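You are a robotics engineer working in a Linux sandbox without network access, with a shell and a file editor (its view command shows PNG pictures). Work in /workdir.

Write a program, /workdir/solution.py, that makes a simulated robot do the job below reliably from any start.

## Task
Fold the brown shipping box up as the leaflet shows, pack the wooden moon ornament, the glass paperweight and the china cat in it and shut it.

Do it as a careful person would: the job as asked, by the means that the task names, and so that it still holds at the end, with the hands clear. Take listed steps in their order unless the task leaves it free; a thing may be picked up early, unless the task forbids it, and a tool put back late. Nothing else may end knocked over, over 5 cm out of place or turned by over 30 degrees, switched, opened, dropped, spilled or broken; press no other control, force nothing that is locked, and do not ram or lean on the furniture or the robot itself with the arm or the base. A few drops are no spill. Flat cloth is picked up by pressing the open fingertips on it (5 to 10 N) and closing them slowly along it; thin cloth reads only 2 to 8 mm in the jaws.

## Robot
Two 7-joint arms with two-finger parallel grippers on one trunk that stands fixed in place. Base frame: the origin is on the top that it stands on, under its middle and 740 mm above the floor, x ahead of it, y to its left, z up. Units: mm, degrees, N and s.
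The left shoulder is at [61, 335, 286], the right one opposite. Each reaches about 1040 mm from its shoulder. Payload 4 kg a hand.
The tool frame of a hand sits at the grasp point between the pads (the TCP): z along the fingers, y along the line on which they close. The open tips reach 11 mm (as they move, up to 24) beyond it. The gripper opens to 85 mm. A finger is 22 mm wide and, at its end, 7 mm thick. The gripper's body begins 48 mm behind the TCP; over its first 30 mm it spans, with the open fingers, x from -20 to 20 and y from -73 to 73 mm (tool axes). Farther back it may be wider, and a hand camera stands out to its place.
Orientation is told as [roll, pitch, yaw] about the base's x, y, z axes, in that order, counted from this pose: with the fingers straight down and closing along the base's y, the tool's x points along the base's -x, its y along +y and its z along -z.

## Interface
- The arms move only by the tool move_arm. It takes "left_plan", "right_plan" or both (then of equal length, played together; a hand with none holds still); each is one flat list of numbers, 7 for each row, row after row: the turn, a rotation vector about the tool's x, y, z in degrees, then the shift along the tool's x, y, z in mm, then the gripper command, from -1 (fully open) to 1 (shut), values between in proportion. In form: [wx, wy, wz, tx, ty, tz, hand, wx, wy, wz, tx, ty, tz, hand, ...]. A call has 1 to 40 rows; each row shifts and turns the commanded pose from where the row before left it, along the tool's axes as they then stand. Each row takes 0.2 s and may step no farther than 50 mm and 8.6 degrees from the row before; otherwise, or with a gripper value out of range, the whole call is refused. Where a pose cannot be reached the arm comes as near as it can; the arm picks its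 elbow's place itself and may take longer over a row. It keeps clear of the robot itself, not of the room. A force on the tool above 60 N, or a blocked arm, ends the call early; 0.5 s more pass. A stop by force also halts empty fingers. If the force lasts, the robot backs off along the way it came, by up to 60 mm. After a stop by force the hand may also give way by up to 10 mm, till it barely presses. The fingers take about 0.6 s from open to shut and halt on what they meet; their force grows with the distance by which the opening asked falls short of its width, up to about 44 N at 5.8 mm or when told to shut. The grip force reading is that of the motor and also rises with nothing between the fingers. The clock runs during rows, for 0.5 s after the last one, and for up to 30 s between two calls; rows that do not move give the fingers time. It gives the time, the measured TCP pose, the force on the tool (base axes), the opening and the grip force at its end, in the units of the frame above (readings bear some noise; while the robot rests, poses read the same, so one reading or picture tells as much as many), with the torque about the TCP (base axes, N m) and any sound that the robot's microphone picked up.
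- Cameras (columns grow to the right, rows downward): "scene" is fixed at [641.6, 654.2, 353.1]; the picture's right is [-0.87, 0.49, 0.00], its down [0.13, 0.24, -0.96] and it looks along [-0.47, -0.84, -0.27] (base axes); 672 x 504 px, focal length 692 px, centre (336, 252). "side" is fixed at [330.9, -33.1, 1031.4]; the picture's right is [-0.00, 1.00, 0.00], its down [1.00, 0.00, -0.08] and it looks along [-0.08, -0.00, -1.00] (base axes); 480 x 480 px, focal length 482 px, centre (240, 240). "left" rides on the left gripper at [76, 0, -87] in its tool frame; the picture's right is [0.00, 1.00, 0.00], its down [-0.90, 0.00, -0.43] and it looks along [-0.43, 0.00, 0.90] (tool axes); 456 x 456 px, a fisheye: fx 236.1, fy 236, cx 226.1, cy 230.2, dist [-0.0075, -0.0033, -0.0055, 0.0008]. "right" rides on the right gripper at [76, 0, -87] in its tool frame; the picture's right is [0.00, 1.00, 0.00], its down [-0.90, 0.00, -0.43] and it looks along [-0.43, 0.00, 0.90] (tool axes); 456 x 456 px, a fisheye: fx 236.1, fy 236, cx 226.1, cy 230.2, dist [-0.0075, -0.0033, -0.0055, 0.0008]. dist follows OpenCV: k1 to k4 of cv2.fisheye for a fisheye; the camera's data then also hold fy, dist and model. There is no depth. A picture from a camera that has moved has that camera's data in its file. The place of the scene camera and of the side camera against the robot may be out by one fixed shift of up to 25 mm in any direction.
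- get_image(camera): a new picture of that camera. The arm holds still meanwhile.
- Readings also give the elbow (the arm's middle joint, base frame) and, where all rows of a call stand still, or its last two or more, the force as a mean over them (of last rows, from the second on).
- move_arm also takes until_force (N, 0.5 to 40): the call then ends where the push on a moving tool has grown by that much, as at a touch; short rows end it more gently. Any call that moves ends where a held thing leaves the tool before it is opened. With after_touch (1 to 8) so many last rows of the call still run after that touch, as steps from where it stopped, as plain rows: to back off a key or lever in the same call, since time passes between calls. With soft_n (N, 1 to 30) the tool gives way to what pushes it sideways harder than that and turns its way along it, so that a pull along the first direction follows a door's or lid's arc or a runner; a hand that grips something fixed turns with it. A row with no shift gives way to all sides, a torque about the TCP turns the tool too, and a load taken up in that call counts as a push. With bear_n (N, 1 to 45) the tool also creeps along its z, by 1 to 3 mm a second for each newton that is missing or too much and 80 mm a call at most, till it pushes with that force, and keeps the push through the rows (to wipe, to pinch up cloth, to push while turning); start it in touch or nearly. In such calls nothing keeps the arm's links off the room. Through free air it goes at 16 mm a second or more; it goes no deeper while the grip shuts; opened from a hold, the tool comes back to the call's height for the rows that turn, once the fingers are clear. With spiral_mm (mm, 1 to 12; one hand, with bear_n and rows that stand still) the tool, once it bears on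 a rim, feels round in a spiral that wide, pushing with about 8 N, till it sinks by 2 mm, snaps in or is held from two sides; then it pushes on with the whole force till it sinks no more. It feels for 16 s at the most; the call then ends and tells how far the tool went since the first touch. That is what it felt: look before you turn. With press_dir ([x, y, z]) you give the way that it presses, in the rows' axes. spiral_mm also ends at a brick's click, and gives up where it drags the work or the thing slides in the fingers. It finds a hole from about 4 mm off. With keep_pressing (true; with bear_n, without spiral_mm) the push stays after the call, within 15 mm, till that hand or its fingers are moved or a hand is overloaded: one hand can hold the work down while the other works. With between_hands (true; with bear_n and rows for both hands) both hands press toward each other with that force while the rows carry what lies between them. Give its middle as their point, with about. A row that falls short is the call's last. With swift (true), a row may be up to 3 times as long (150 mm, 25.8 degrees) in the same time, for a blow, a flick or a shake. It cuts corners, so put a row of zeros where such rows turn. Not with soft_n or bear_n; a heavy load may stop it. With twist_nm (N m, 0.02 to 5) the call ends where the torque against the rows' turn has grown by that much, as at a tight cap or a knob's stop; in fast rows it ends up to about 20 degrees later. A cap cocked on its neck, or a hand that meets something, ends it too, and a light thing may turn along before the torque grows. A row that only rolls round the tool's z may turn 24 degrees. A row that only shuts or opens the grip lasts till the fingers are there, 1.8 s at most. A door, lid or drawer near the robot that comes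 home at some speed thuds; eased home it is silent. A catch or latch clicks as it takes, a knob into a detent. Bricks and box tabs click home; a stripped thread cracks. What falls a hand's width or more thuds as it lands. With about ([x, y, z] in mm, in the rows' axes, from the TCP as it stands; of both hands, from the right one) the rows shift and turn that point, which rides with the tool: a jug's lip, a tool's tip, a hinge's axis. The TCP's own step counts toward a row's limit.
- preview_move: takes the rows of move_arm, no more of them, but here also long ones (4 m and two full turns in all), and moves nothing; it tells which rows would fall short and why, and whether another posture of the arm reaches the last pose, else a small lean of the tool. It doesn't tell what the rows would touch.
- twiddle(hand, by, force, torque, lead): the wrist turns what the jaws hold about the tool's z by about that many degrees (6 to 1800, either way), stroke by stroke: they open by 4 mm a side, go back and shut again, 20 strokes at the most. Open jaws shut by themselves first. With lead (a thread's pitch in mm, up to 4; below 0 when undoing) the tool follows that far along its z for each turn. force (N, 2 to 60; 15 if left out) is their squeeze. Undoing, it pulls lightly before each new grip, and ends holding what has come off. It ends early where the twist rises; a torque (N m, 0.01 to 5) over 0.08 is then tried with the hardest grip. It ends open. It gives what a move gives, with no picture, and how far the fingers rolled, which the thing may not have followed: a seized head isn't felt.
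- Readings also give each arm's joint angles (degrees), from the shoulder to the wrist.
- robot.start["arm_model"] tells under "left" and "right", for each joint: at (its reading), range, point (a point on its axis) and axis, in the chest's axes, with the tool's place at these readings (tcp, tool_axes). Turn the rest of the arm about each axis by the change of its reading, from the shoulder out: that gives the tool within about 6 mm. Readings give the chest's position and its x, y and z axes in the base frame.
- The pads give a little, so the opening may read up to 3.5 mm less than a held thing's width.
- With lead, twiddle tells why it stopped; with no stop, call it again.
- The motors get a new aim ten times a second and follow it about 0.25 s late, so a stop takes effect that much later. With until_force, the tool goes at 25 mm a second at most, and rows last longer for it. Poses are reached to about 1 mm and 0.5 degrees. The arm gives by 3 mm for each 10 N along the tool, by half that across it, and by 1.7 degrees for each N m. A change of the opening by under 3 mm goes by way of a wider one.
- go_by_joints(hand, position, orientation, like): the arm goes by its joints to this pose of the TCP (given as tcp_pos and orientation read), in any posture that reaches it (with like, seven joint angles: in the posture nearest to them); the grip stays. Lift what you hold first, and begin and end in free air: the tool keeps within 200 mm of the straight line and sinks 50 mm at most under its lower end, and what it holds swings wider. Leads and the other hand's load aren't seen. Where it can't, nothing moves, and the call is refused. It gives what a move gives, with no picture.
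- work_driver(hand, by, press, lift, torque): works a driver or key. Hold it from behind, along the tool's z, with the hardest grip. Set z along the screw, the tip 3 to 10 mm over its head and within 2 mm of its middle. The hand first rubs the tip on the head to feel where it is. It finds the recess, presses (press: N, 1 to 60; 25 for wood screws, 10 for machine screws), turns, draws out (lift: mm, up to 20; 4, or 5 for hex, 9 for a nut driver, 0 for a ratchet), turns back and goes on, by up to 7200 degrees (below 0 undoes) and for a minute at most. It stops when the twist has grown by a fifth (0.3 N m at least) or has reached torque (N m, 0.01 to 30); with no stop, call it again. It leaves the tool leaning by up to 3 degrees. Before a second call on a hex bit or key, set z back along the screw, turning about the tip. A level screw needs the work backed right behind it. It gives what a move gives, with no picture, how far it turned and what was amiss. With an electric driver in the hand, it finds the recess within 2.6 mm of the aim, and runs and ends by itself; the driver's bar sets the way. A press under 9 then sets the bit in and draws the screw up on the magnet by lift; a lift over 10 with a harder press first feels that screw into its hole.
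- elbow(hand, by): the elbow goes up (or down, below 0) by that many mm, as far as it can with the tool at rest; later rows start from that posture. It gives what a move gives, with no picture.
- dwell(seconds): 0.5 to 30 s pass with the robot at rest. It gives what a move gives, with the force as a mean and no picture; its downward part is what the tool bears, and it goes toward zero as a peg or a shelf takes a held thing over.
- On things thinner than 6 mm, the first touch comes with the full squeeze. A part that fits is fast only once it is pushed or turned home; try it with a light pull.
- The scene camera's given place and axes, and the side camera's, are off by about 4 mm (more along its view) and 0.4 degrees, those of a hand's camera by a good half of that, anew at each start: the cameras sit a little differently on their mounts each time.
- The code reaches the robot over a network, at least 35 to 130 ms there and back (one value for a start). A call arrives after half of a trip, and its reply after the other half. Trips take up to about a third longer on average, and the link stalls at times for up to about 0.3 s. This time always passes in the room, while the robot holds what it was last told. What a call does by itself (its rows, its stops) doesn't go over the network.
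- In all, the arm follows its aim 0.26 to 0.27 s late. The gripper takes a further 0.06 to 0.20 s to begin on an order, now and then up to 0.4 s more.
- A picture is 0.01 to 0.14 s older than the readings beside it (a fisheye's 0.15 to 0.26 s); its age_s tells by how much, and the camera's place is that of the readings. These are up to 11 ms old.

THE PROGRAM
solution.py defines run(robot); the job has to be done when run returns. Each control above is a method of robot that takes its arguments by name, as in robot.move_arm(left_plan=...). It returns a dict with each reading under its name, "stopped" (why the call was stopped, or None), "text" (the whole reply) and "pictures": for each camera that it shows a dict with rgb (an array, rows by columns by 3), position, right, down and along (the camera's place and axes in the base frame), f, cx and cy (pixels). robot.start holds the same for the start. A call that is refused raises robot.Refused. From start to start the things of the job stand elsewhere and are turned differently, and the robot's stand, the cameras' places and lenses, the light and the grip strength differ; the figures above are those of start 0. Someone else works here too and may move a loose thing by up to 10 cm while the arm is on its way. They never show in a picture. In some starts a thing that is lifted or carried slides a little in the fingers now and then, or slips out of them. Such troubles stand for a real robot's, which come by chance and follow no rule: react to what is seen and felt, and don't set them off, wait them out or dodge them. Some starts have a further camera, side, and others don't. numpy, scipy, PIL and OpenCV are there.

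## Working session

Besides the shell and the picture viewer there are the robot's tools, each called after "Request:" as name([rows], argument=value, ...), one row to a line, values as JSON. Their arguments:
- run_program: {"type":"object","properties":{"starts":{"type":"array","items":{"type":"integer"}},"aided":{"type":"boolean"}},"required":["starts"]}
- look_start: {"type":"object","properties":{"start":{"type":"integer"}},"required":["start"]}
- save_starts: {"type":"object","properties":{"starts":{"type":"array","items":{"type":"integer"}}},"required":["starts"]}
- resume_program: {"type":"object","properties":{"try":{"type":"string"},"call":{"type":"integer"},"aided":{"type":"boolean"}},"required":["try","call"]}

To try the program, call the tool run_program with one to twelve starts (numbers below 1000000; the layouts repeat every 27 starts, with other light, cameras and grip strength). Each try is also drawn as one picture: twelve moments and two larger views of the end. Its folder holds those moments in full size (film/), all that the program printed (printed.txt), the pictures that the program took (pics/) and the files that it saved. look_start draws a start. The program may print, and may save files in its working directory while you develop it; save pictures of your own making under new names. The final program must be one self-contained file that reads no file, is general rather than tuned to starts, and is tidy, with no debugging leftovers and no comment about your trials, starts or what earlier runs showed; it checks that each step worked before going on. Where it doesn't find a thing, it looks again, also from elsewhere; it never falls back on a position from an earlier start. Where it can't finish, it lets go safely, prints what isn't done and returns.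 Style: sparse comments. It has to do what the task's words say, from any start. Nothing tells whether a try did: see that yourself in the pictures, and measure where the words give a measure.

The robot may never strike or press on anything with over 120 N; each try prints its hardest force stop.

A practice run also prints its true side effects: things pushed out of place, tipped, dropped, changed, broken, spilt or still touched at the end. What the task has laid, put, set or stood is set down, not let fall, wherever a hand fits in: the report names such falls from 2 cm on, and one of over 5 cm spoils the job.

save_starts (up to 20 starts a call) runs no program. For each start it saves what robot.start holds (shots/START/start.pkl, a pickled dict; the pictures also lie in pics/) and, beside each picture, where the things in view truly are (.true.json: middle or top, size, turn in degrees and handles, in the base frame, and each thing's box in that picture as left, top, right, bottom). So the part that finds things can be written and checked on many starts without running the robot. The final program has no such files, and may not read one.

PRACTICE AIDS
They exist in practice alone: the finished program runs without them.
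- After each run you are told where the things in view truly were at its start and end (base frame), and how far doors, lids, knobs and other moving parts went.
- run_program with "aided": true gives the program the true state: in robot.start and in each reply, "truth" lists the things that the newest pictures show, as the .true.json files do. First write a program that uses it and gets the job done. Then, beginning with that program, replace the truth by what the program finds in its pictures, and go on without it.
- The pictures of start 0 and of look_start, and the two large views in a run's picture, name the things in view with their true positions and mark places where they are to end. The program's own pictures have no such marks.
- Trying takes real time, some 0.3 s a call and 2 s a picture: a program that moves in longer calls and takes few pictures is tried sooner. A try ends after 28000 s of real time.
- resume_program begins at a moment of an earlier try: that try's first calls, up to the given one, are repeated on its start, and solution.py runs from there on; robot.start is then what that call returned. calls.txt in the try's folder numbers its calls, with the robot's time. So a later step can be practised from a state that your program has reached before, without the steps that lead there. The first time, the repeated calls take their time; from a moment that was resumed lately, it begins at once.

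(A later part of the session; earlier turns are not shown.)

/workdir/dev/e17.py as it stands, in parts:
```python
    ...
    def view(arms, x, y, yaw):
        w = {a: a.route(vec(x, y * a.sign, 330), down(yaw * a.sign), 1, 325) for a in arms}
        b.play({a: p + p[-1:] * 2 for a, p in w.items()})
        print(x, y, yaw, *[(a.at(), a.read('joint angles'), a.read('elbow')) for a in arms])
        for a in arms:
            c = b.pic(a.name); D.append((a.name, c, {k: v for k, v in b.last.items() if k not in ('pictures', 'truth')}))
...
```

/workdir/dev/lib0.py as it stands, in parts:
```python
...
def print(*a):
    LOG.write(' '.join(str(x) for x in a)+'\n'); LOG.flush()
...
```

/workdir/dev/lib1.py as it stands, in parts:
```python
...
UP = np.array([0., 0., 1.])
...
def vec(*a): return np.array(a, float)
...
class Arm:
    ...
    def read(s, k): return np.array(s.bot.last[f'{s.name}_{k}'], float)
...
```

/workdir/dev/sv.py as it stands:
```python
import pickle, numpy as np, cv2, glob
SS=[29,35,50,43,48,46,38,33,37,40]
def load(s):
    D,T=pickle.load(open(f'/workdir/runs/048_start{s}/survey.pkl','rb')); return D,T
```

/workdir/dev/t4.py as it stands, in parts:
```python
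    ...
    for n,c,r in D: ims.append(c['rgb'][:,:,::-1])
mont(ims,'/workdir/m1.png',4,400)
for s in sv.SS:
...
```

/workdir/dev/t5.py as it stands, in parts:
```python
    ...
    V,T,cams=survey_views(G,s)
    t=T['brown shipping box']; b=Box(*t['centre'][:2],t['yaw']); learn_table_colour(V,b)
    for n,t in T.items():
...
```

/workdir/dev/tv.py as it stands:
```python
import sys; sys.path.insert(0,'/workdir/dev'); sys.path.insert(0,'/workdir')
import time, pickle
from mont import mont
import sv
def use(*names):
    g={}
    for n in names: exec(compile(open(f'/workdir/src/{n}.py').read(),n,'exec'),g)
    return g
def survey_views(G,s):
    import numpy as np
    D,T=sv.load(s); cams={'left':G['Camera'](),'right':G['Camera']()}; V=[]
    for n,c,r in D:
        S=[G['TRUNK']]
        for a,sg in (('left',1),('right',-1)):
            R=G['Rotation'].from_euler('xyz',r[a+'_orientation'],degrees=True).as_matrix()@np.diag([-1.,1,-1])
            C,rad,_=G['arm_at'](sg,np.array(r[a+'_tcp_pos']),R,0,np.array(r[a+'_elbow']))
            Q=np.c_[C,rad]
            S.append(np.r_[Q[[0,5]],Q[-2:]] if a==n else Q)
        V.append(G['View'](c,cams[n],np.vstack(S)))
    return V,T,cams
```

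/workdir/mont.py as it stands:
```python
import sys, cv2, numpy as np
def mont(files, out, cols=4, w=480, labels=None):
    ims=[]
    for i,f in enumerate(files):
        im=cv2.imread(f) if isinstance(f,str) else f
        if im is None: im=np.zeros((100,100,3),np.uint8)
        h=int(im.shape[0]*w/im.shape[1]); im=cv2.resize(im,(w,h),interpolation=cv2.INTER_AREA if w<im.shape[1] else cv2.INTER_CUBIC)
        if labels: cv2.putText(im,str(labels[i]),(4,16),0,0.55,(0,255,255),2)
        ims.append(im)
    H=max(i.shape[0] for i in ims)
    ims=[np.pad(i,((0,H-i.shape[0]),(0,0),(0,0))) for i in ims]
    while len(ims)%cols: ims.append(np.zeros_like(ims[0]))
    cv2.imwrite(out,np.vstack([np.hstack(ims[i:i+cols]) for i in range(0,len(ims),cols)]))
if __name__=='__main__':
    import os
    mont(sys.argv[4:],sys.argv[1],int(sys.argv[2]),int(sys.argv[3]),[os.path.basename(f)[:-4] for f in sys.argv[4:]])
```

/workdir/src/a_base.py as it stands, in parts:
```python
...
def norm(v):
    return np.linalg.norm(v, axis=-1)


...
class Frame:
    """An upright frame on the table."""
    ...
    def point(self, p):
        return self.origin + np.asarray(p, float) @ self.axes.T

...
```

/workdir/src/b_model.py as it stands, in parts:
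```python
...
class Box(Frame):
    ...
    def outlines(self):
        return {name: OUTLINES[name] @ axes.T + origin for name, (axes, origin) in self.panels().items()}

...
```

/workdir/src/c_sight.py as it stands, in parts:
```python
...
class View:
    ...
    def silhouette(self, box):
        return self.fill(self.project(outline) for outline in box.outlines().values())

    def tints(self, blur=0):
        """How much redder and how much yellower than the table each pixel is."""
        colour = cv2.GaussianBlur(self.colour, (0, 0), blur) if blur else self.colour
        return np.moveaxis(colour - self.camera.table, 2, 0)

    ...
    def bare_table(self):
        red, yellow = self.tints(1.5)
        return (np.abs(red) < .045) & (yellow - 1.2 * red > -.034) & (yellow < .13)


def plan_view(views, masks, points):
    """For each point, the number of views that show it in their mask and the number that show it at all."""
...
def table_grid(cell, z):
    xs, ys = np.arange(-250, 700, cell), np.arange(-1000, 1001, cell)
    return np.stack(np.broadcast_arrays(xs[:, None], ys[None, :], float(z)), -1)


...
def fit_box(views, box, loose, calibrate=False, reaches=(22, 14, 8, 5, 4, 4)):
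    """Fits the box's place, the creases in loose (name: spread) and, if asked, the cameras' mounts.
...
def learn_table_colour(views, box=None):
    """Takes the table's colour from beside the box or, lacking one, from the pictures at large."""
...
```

```bash
cd /workdir; cat > src/d_room.py <<'EOF'
# The ornaments

ORNAMENTS = {
    'glass paperweight': SimpleNamespace(width=48, height=31, red=(-.6, -.06), yellow=(-1.5, -.24)),
    'wooden moon ornament': SimpleNamespace(width=48, height=28, red=(.24, 1.2), yellow=(.1, .9)),
    'china cat': SimpleNamespace(width=40, height=27, red=(.045, .2), yellow=(-.07, .035)),
}


def disc(radius):
    reach = np.arange(-int(radius), int(radius) + 1)
    return (np.hypot(*np.meshgrid(reach, reach)) <= radius).astype(np.uint8)


def coloured_like(view, ornament):
    red, yellow = view.tints(1)
    mask = (red > ornament.red[0]) & (red < ornament.red[1]) & (yellow > ornament.yellow[0]) & (yellow < ornament.yellow[1])
    return cv2.morphologyEx(mask.astype(np.uint8), cv2.MORPH_OPEN, disc(1.5))


def find_ornament(views, ornament, box, near=None):
    """The best-matching lone patch of the ornament's colour and size: how well it matches, and where it is."""
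    cell = 4
    grid = table_grid(cell, 16)
    outside = [1 - cv2.dilate(view.silhouette(box), disc(2)) for view in views]
    hits, seen = plan_view(views, [coloured_like(view, ornament) * o for view, o in zip(views, outside)], grid)
    plain, _ = plan_view(views, [view.bare_table() | (o == 0) for view, o in zip(views, outside)], grid)

    def share(count, inner, outer):
        window = disc(outer / cell).astype(np.float32)
        hole = int(outer / cell) - int(inner / cell)
        window -= np.pad(disc(inner / cell), hole) if inner else 0
        total, whole = (cv2.filter2D(a.astype(np.float32), -1, window) for a in (count, seen))
        return total / np.maximum(whole, .8 * window.sum())

    score = share(hits, 0, ornament.width / 2) * (.5 + .5 * share(plain, 44, 60)) - share(hits, 36, 48)
    if near is not None:
        score[norm(grid[..., :2] - near[:2]) > 140] = 0
    i, j = np.unravel_index(score.argmax(), score.shape)
    return score[i, j], grid[i, j]


# The room

class Room:
    """Where the table is, and how far any point is from the things on it and from the robot's trunk."""
    CELL, TALLEST = 10, 270

    def __init__(self, views, box, ornaments):
        ground = table_grid(self.CELL, 0)
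        masks = [cv2.morphologyEx(view.bare_table().astype(np.uint8) | cv2.dilate(view.silhouette(box), disc(4)),
                                  cv2.MORPH_OPEN, disc(4)) for view in views]
        hits, seen = plan_view(views, masks, ground)
        bare = (hits > 0) & (hits >= .4 * seen)
        for place, radius in [(spot, 55) for spot in ornaments] + [(vec(0, 0), 75), *((s, 70) for s in SHOULDERS.values())]:
            bare |= norm(ground[..., :2] - place[:2]) < radius
        bare = cv2.morphologyEx(ndimage.median_filter(bare.astype(np.uint8), 3), cv2.MORPH_OPEN, disc(2))
        patches = ndimage.label(bare)[0]
        bare = patches == np.bincount(patches[patches > 0]).argmax()
        self.table = cv2.fillConvexPoly(np.zeros(bare.shape, np.uint8), cv2.convexHull(cv2.findNonZero(bare.astype(np.uint8))), 1)
        self.bare, self.hits, self.seen = bare, hits, seen

        inland = cv2.erode(self.table, disc(3)) > 0
        ahead = (np.cumsum(inland[::-1], 0)[::-1] == 0) & inland.any(0)
        columns = ground[~bare & ~ahead]
        levels = np.arange(0, self.TALLEST + 1, self.CELL)
        clear, _ = plan_view(views, masks, columns[:, None] + levels[:, None] * UP)
        heights = np.full(bare.shape, -1.)
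        heights[~bare & ~ahead] = np.where(clear == 0, levels, -1).max(1)
        heights[:, ~self.table.any(0)] = 1000
        self.heights = heights

        self.corner = ground[0, 0]
        voxels = ground[:, :, None] + np.arange(0, 700, self.CELL)[:, None] * UP
        self.things = ndimage.distance_transform_edt(voxels[..., 2] > heights[..., None]).astype(np.float32) * self.CELL - 4
EOF
cat > dev/t6.py <<'EOF'
from tv import *
G=use('a_base','b_model','c_sight','d_room'); globals().update(G)
np.set_printoptions(precision=1,suppress=True,linewidth=200)
ims=[]
for s in sv.SS:
    t0=time.time(); V,T,cams=survey_views(G,s)
    t=T['brown shipping box']; b=Box(*t['centre'][:2],t['yaw']); learn_table_colour(V,b)
    b,q=fit_box(V,b,{},True,(8,5,4)); out=[]; spots=[]
    for n,o in ORNAMENTS.items():
        sc,p=find_ornament(V,o,b); out.append(f'{sc:.2f} {(p-T[n]["centre"])[:2]}'); spots.append(p)
    R=Room(V,b,spots); print(s,*out,round(time.time()-t0,1))
    im=np.full(R.bare.shape+(3,),255,np.uint8); im[R.table>0]=(200,230,200); im[R.bare]=(150,220,150)
    h=R.heights; im[h>=0]=cv2.applyColorMap(np.clip(h*255/300,0,255).astype(np.uint8),cv2.COLORMAP_JET)[h>=0]
    im=cv2.resize(im,None,fx=4,fy=4,interpolation=0); P=lambda p:(int((p[1]+1005)*.4),int((p[0]+255)*.4))
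    for n,t in T.items():
        if n=='leaflet':
            F=Frame(*t['centre'][:2],t['yaw']); cv2.polylines(im,[np.array([P(F.point([a*210,c*96,0])) for a,c in ((1,1),(1,-1),(-1,-1),(-1,1))])],True,(0,0,0),2)
        elif not n.startswith('brown') and 'centre' in t: cv2.circle(im,P(t['centre']),8,(0,0,0),1)
    for o in b.outlines().values(): cv2.polylines(im,[np.array([P(p) for p in o])],True,(0,80,160),1)
    for c in ((60,330),(60,-330),(0,0)): cv2.circle(im,P(c),19,(90,90,90),-1)
    cv2.putText(im,str(s),(10,370),0,1,(255,255,255),2); ims.append(im)
mont(ims,'/workdir/m1.png',2,700)
EOF
cd dev; python3 t6.py
```

```text
29 0.92 [3. 1.] 0.92 [2. 0.] 0.87 [2. 4.] 6.7
35 0.87 [ 3. -1.] 0.95 [-2.  0.] 0.85 [ 0. -2.] 5.2
50 0.89 [1. 1.] 0.97 [-2.  1.] 0.87 [-3. -4.] 6.2
43 0.93 [0. 0.] 0.97 [ 0. -1.] 0.91 [-2. -2.] 5.9
48 0.91 [1. 2.] 0.89 [-2. -1.] 0.86 [-4.  2.] 5.5
46 0.90 [ 2. -3.] 0.87 [ 3. -2.] 0.84 [-1. -5.] 5.8
38 0.89 [ 3. -2.] 0.84 [-1.  0.] 0.99 [2. 0.] 5.5
33 0.92 [ 1. -2.] 0.88 [-1.  4.] 0.75 [ 0. -5.] 5.7
37 0.86 [ 0. -1.] 0.88 [3. 3.] 0.49 [-5. -2.] 4.8
40 0.88 [3. 0.] 0.94 [-2. -1.] 0.77 [5. 0.] 5.3
```

View /workdir/m1.png

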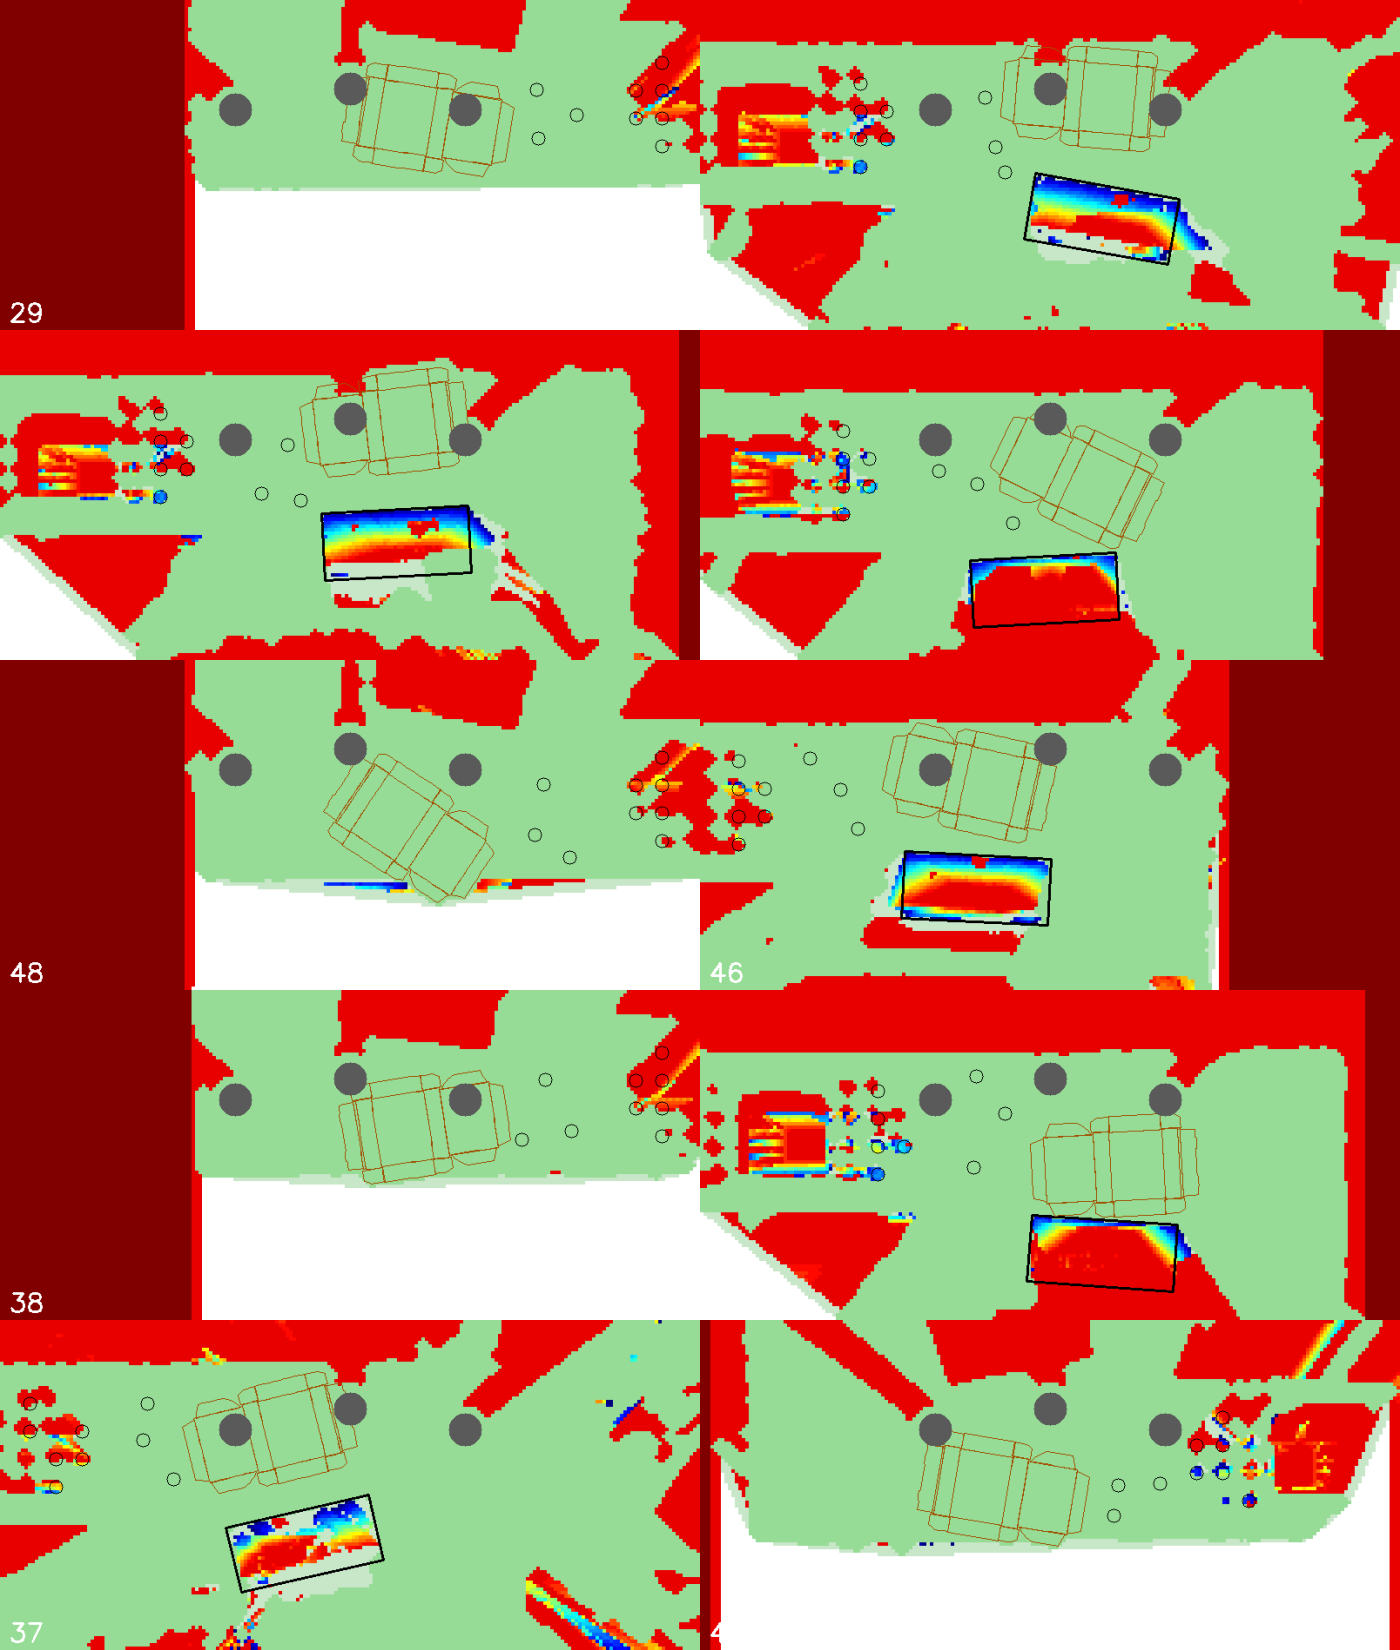

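```bash
cd /workdir; cat > dev/t7.py <<'EOF'
from tv import *
G=use('a_base','b_model','c_sight','d_room'); globals().update(G)
ims=[]
for s,ks in ((37,(0,1,2,3,4,5)),(50,(0,2,4))):
    V,T,cams=survey_views(G,s)
    t=T['brown shipping box']; b=Box(*t['centre'][:2],t['yaw']); learn_table_colour(V,b)
    for k in ks:
        v=V[k]; im=v.lens['rgb'][:,:,::-1].copy(); r,y=v.tints(1.5)
        m=cv2.morphologyEx(v.bare_table().astype(np.uint8),cv2.MORPH_OPEN,disc(4))
        c,_=cv2.findContours(m,cv2.RETR_LIST,cv2.CHAIN_APPROX_NONE); cv2.drawContours(im,c,-1,(0,160,0),1)
        q=cv2.applyColorMap(np.clip((y-1.2*r+.1)/.2*255,0,255).astype(np.uint8),cv2.COLORMAP_JET); q[~v.clear]=0
        ims.append(np.vstack([im[:300],q[:300]]))
mont(ims,'/workdir/m1.png',5,320)
EOF
cd dev; python3 t7.py
```

```text
(no output)
```

View /workdir/m1.png

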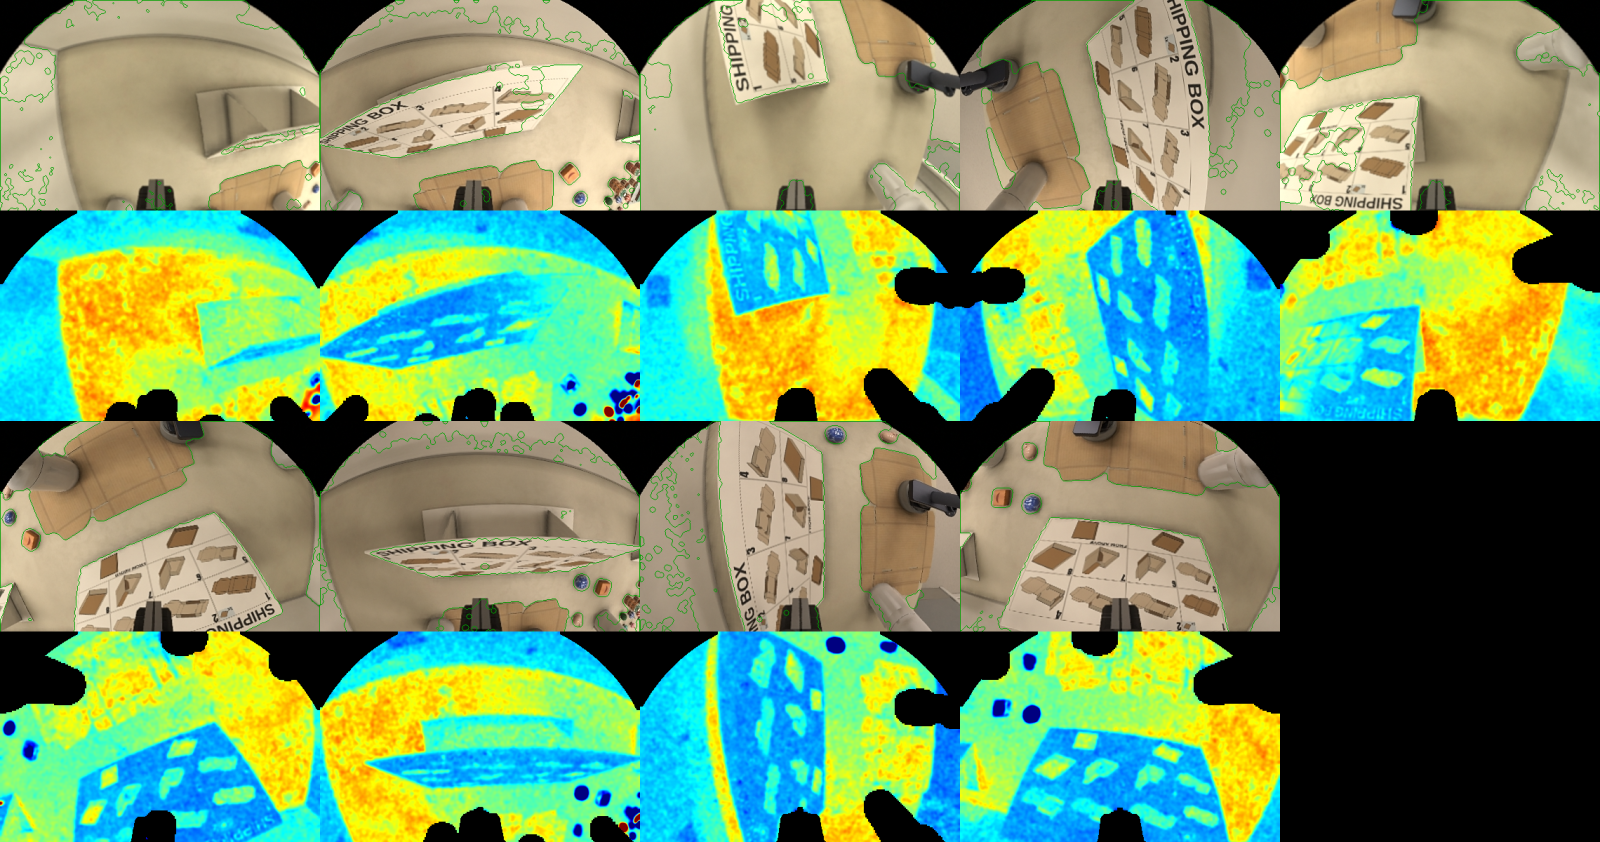

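```bash
cd /workdir; python3 - <<'EOF'
import re
p='src/c_sight.py'; s=open(p).read()
s=s.replace('''        return (np.abs(red) < .045) & (yellow - 1.2 * red > -.034) & (yellow < .13)
''','''        smooth = ndimage.gaussian_gradient_magnitude(np.log(self.rgb.mean(2) + 4), 1.2) < .018
        return (np.abs(red) < .045) & (yellow - 1.2 * red > -.034) & (yellow < .13) & smooth
''')
open(p,'w').write(s)
p='src/d_room.py'; s=open(p).read()
s=s[:s.index('# The room')]+'''# The room

def open_ground(view, box):
    """Where a picture shows the table or the flat blank, in patches too large to be gaps in print."""
    blank = cv2.dilate(view.silhouette(box), disc(6))
    patches = ndimage.label(cv2.morphologyEx(view.bare_table().astype(np.uint8) | blank, cv2.MORPH_OPEN, disc(4)))[0]
    return (patches > 0) & (np.bincount(patches.ravel())[patches] > 2500)


class Room:
    """Where the table is, and how far any point is from the things on it and from the robot's trunk."""
    CELL, TALLEST = 10, 270

    def __init__(self, views, box, ornaments):
        ground = table_grid(self.CELL, 0)
        masks = [open_ground(view, box) for view in views]
        hits, seen = plan_view(views, masks, ground)
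        bare = (hits > 0) & (hits >= .4 * seen)
        for place, radius in [(spot, 60) for spot in ornaments] + [(vec(0, 0), 80), *((s, 80) for s in SHOULDERS.values())]:
            bare |= norm(ground[..., :2] - place[:2]) < radius
        patches = ndimage.label(cv2.morphologyEx(ndimage.median_filter(bare.astype(np.uint8), 3), cv2.MORPH_OPEN, disc(2)))[0]
        bare = patches == np.bincount(patches[patches > 0]).argmax()
        xs, ys = ground[:, 0, 0], ground[0, :, 1]
        fronts = np.where(bare, xs[:, None], 0).max(0)[np.abs(ys) < 380]
        self.front = max(np.median(fronts), np.percentile(fronts, 80) - 30) + self.CELL / 2
        self.bare = bare

        blocked = ~bare & (xs < self.front - 35)[:, None]
        levels = np.arange(0, self.TALLEST + 1, self.CELL)
        clear, _ = plan_view(views, masks, ground[blocked][:, None] + levels[:, None] * UP)
        heights = np.full(bare.shape, -1.)
        heights[blocked] = np.where(clear == 0, levels, 0).max(1)
        heights[:, ~bare.any(0)] = 1000
        self.heights = heights

        self.corner = ground[0, 0]
        voxels = ground[:, :, None] + np.arange(0, 700, self.CELL)[:, None] * UP
        self.things = ndimage.distance_transform_edt(voxels[..., 2] > heights[..., None]).astype(np.float32) * self.CELL
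'''
open(p,'w').write(s)
p='dev/t6.py'; s=open(p).read()
s=s.replace("im[R.table>0]=(200,230,200); ","").replace("print(s,*out,","print(s,R.front,*out,")
open(p,'w').write(s)
EOF
cd dev; python3 t6.py
```

```text
29 275.0 0.85 [3. 1.] 0.81 [-2.  0.] 0.81 [2. 4.] 8.3
35 575.0 0.80 [3. 3.] 0.85 [2. 0.] 0.78 [ 0. -2.] 6.7
50 545.0 0.85 [1. 1.] 0.87 [2. 1.] 0.80 [-3. -4.] 7.6
43 585.0 0.83 [0. 0.] 0.89 [ 0. -1.] 0.85 [-2. -2.] 6.6
48 395.0 0.86 [ 1. -2.] 0.78 [-2. -1.] 0.80 [-4.  2.] 6.5
46 615.0 0.80 [ 2. -3.] 0.75 [ 3. -2.] 0.78 [-1. -1.] 6.8
38 275.0 0.86 [ 3. -2.] 0.72 [-1.  0.] 0.94 [2. 0.] 6.2
33 595.0 0.89 [ 1. -2.] 0.81 [-1.  4.] 0.65 [ 0. -1.] 7.0
37 545.0 0.77 [ 0. -1.] 0.75 [3. 7.] 0.44 [-5. -2.] 7.0
40 375.0 0.85 [3. 0.] 0.86 [-2. -1.] 0.72 [1. 0.] 7.1
```

View /workdir/m1.png

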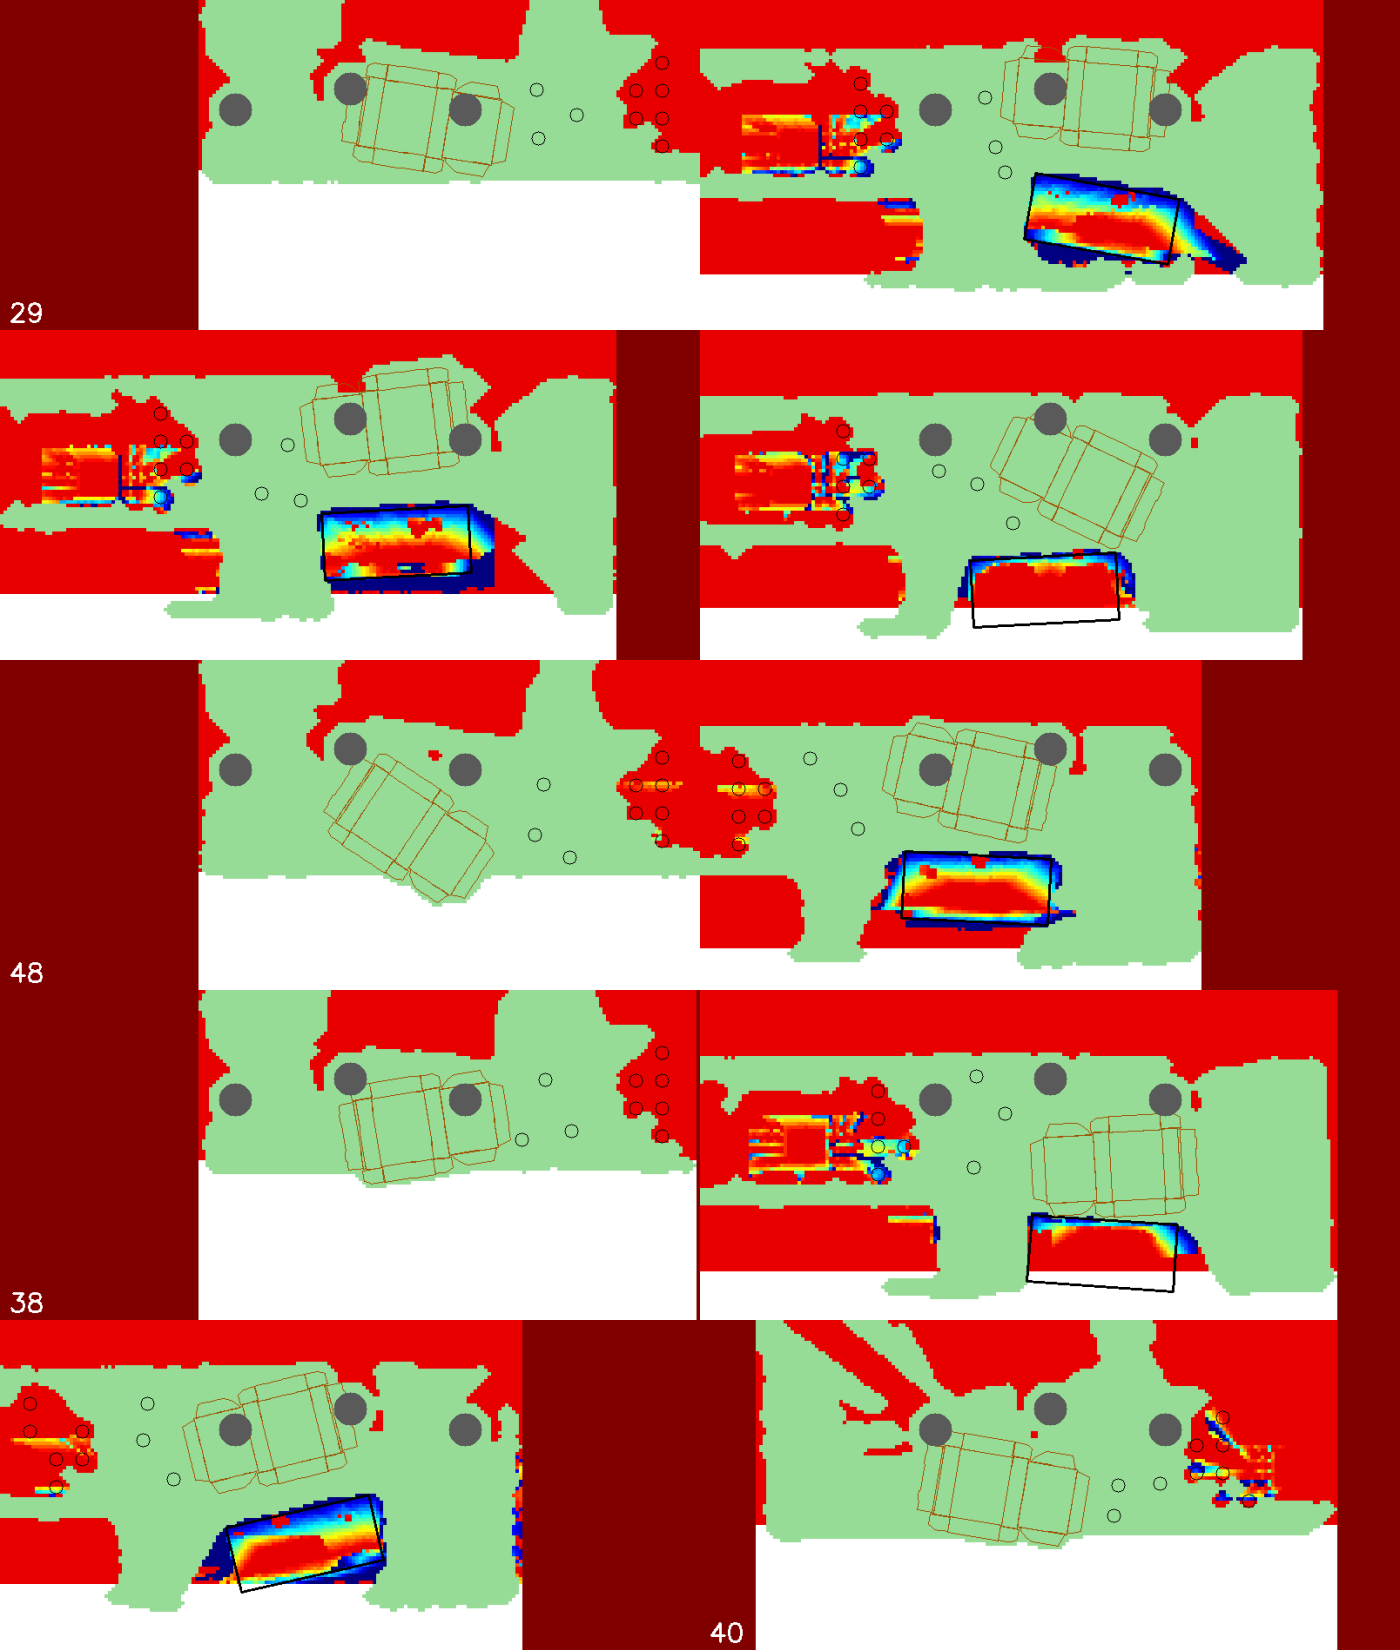

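```bash
cd /workdir; grep -l "click" runs/*/log.txt; for d in $(grep -l "click" runs/*/log.txt | head -1); do cut -c1-330 $d | sed -e 's/RFE=[0-9-]* LFE=[0-9-]* RBE=[0-9-]* LBE=[0-9-]*//' | tail -42; done
```

```text
runs/032_start17/log.txt
#13 208s yaw box [259, -52, 1] 0.0  RS=86 LS=82  FW=7 WT=6 IW=5 | r [  88.  -168.5   20.1] F[ 1.  -9.   0.6]
#14 210s yaw box [259, -52, 1] 0.0  RS=86 LS=82  FW=6 WT=6 IW=5 | r [  -3.8 -169.    13.2] F[ 1.4 -9.   0.8]
#15 211s up box [259, -52, 1] 0.0  RS=86 LS=82  FW=14 WT=14 IW=13 | r [  -4.3 -159.    36.5] F[-1.4 -7.8  2.6]
#16 213s up box [259, -52, 1] 0.0  RS=86 LS=82  FW=57 WT=10 IW=8 | r [  -0.9 -115.6   68.8] F[-0.1 -2.2  1.7]
RESYNC 17 right 3.5 3.8 [ 69.3  31.2  45.7 128.  -38.3  39.5 -85.4] []
#17 215s up box [259, -52, 1] 0.0  RS=86 LS=82  FW=89 WT=5 IW=3 | r [ -0.6 -76.2  69.4] F[-0.2 -1.9  0.8]
#19 220s rel box [259, -52, 1] 0.0  RS=86 LS=82  FW=48 WT=2 IW=1 | r [  -3.9 -167.1   55.7] F[ 0.  -0.6  0.1]
#22 225s up box [259, -52, 1] 0.0  RS=86 LS=81  FW=92 WT=28 IW=13 | r [  0.5 -69.4  80.6] F[ 0.5 -3.8  0.9]
#23 227s over box [259, -52, 1] 0.0  RS=86 LS=81  FW=92 WT=52 IW=12 | r [  0.8 -34.9  69.7] F[-0.1 -1.2  2.9]
#24 228s back box [259, -52, 1] 0.0  RS=86 LS=81  FW=91 WT=53 IW=12 | r [  1.  -35.4  69.3] F[0.6 0.8 4.1]
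#25 229s back box [259, -52, 1] 0.0  RS=86 LS=82  FW=84 WT=60 IW=12 | r [  0.9 -39.9  68.5] F[1.1 1.6 4.2]
#26 230s flat box [259, -52, 1] 0.0  RS=86 LS=85  FW=82 WT=72 IW=12 | r [  0.9 -38.7  60.1] F[0.3 1.4 3.7]
#27 232s flat box [259, -52, 1] 0.0  RS=87 LS=87  FW=81 WT=83 IW=13 | r [  1.1 -38.4  51.6] F[-0.3  1.5  3.4]
#28 233s down 30 box [259, -52, 1] 0.0  RS=91 LS=90  FW=84 WT=86 IW=35 | r [  1.1 -39.   32.2] F[1.3 4.  4.6]
#29 235s down 60 box [259, -53, 1] 0.0  RS=91 LS=90  FW=87 WT=82 IW=68 | r [  0.9 -50.8  16.5] F[1.1 4.5 1. ]
#30 236s down 90 box [260, -55, 1] 0.0  RS=91 LS=90  FW=88 WT=87 IW=76 | r [  1.6 -61.3  13.3] F[-0.2 16.   6.3]
TEXT 31 ['taken']
TEXT 32 ['taken']
#33 238s push 8 box [260, -57, 1] 0.0  RS=91 LS=90  FW=88 WT=85 IW=79 | r [  2.  -64.3  14. ] F[-1.  20.2  7.1] | l [ 1.7 62.2  2. ] F[-3.2 -3.1 41. ]
#34 239s push 13 box [261, -58, 1] 0.0  RS=91 LS=90  FW=88 WT=80 IW=86 | r [  2.2 -67.4  13.7] F[-0.1 22.5  7.8] | l [ 2.2 60.7  2.4] F[-3.  -5.2 40.1]
#35 240s push 18 box [261, -60, 1] 0.0  RS=91 LS=90  FW=89 WT=74 IW=97 | r [  2.3 -72.4  14. ] F[-0.3 24.4  7.6] | l [ 2.6 58.9  2.2] F[-3.2 -8.2 39.8]
#36 242s push 23 box [261, -62, 1] 0.0  RS=91 LS=90  FW=90 WT=73 IW=107 | r [  2.5 -78.9  13.7] F[ 0.1 21.3  7.5] | l [ 2.8 57.7  2.3] F[ -3.3 -10.5  40.5]
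4, 21.3, 7.46]
right_ft_torque: [0.32, -0.02, -0.06]
right_finger_gap: 0.1
right_gripper_force: 23.2
right_joint angles: [82.6, 38.7, 40.8, 128.5, -32.8, 32.3, -107.0]
right_elbow: [99.5, -67.4, 613.3]
right joints allow a turn about the tool's z of: [110.0, -360.0]
chest position: [0.0, 0.0, 285.8]
chest axes: [[1.0, 0.0, 0.0004], [0.0, 1.0, 0.0], [-0.0004, 0.0, 1.0]]
head pan, tilt: [33.0, 63.6]
#37 243s rel box [261, -61, 1] 0.0  RS=91 LS=90  FW=90 WT=76 IW=103
#38 244s  box [261, -61, 1] 0.0  RS=91 LS=90  FW=90 WT=76 IW=103
TEXT 40 ['heard: click, click']
#40 247s top box [261, -61, 1] 0.0  RS=91 LS=89  FW=89 WT=81 IW=98 | r [ -0.5 -73.3  49.6] F[-0.2 -0.7  0.3]
#41 248s top box [261, -61, 1] 0.0  RS=91 LS=89  FW=89 WT=81 IW=98 | r [  0.5 -72.6  49. ] F[-1.   2.   6.7]
#42 249s top box [261, -61, 1] 0.0  RS=91 LS=89  FW=90 WT=84 IW=95 | r [  0.6 -71.5  48.1] F[-1.8  0.  16. ]
#43 250s top box [261, -61, 1] 0.0  RS=91 LS=89  FW=90 WT=86 IW=93 | r [  0.6 -71.2  47.8] F[-2.4 -0.1 23.5]
#44 252s top box [261, -61, 1] 0.0  RS=91 LS=89  FW=91 WT=89 IW=90 | r [  0.7 -71.5  47.5] F[-3.4 -0.8 29.9]
#45 253s  box [261, -61, 1] 0.0  RS=91 LS=89  FW=89 WT=89 IW=90
#46 254s  box [261, -58, 2] 0.0  RS=91 LS=89  FW=89 WT=89 IW=90
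```

```bash
cd /workdir; grep -l "set box" runs/*/log.txt; cut -c1-250 runs/041_start17/log.txt | sed -e 's/RS=.*IW=[0-9]*//' -e 's/box \[/[/' | head -75
```

```text
runs/040_start17/log.txt
runs/041_start17/log.txt
#3 503s  [263, -58, 2] 1.0   BW=49 LID=32 FL=96 RW=35 LW=35
glass paperweight {'centre': [361, 586, 16], 'yaw': 0} gap 47.4 47.4 [-0.3 -0.  -0.7]
#12 525s set [263, -58, 2] 1.0   BW=49 LID=32 FL=96 RW=35 LW=35 | l [-2.5  0.4 26.1] F[-0.  -0.2  0.3]
[-6.   0.1 19. ]
RESYNC 16 right 112.0 4.0 [ 33.4  53.8 -66.1  56.   49.7 107.6 -85.4] ['right hand out of reach, approached as far as the arm can: row 13 (row 13: the arm would meet the other arm; short by 17.0 mm and 4.0 degrees)']
RESYNC 17 left 210.5 15.0 [ 92.9  25.5  44.2  95.8 -19.1  66.4 -44.7] ['left hand out of reach, approached as far as the arm can: row 1 (row 1: the arm would meet the other arm; short by 37.0 mm and 0.0 degrees)']
#18 540s touch [242, -62, 2] -2.0   BW=40 LID=28 FL=96 RW=44 LW=34 | r [122.9 111.5 135.6] F[ 0.2 -0.   0. ] | l [-123.3  111.9  135.6] F[-0.2 -0.3  0.2]
#19 542s push [242, -62, 2] -2.0   BW=40 LID=28 FL=96 RW=44 LW=34 | r [124.9  59.1 134.9] F[-0.1 -0.2 -0.1] | l [-123.3   59.1  134.7] F[-0.  -0.2 -0.2]
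#20 544s push [242, -62, 2] -2.0   BW=40 LID=28 FL=96 RW=44 LW=34 | r [124.5  33.9 126.4] F[ 0.1 -0.  -0. ] | l [-123.5   35.1  126.3] F[-0.2 -0.  -0.2]
#21 545s fold [242, -62, 2] -2.0   BW=40 LID=28 FL=96 RW=44 LW=34 | r [119.1  24.7 120.6] F[-0.2 -0.1 -0.4] | l [-117.7   25.5  120.4] F[-0.1 -0.3  0.1]
#22 546s fold [242, -62, 2] -2.0   BW=40 LID=28 FL=96 RW=44 LW=34 | r [112.5  16.9 115.9] F[-0.4 -0.1 -0.5] | l [-111.1   18.1  116.4] F[ 0.  -0.3  0.1]
#23 547s fold [242, -62, 2] -2.0   BW=40 LID=28 FL=96 RW=44 LW=34 | r [105.2   9.8 112.2] F[ 0.2 -0.1  0.1] | l [-104.1   11.6  110.9] F[ 0.1 -0.4  0.1]
#24 548s squeeze [242, -62, 2] -2.0   BW=40 LID=28 FL=96 RW=44 LW=34 | r [102.9   6.8 110. ] F[ 0.2 -0.1 -0.1] | l [-101.4    8.6  108.4] F[ 0.  -0.5 -0. ]
#26 550s down [242, -62, 2] -2.0   BW=40 LID=28 FL=96 RW=44 LW=34 | r [103.9 -11.1  93.4] F[-0.  -0.  -0.1] | l [-102.3   -8.4   92.6] F[-0.1 -0.2 -0.1]
#27 551s down [242, -62, 2] -2.0   BW=40 LID=28 FL=96 RW=44 LW=34 | r [103.9 -15.6  83. ] F[-0.1  0.1 -0.3] | l [-102.   -13.4   83.3] F[ 0.2  0.1 -0. ]
#28 553s down [242, -62, 2] -2.0   BW=40 LID=28 FL=96 RW=44 LW=34 | r [103.4 -19.6  73.9] F[ 0.1 -0.2 -0.2] | l [-102.4  -16.2   73.4] F[-0.1 -0.  -0.1]
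#29 554s down [242, -62, 2] -2.0   BW=40 LID=28 FL=96 RW=44 LW=34 | r [103.3 -21.   62.9] F[-0.2  0.1  0.1] | l [-102.3  -18.7   62.6] F[ 0.2  0.4 -0.3]
#30 555s down [242, -62, 2] -2.0   BW=40 LID=28 FL=96 RW=44 LW=34 | r [102.6 -21.7  53. ] F[ 0.   0.1 -0.2] | l [-102.5  -19.9   52.3] F[ 0.2 -0.2  0.1]
#32 557s let go [242, -62, 2] -2.0   BW=40 LID=28 FL=96 RW=44 LW=34 | r [127.4 -22.1  52.9] F[ 0.5 -0.  -0. ] | l [-126.1  -20.8   51.9] F[-0.3 -0.1 -0.2]
#33 563s  [242, -62, 2] -2.0   BW=40 LID=28 FL=96 RW=44 LW=34
#38 573s press 80 [242, -62, 2] -2.0   BW=40 LID=28 FL=96 RW=44 LW=34 | r [ -1.4 -39.9  80.4] F[ 0.4 -0.1 -0.6]
#39 574s press 70 [242, -62, 2] -2.0   BW=40 LID=28 FL=96 RW=44 LW=34 | r [ -1.1 -39.5  70.9] F[ 0.1 -0.2 -0.4]
#40 575s press 60 [242, -62, 2] -2.0   BW=40 LID=28 FL=96 RW=44 LW=34 | r [ -0.1 -38.9  61.1] F[-0.   0.3 -0.8]
#41 576s press 54 [242, -62, 2] -2.0   BW=40 LID=28 FL=96 RW=44 LW=34 | r [ -0.5 -37.9  54.8] F[-0.1 -0.6 -0.1]
#42 578s press 49 [242, -62, 2] -2.0   BW=40 LID=28 FL=96 RW=44 LW=34 | r [ -0.8 -39.2  49.9] F[-0.1  0.  -0.3]
#43 579s press 46 [242, -62, 2] -2.0   BW=40 LID=28 FL=96 RW=44 LW=34 | r [ -0.6 -39.1  47.2] F[ 0.4  0.1 -0. ]
#44 580s press 43 [242, -62, 2] -2.0   BW=40 LID=28 FL=96 RW=44 LW=34 | r [  0.1 -39.7  43.8] F[ 0.1 -0.2 -0.2]
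#47 586s  [242, -62, 2] -2.0   BW=40 LID=28 FL=96 RW=44 LW=34
#48 607s  [242, -62, 2] -2.0   BW=40 LID=28 FL=96 RW=44 LW=34
```

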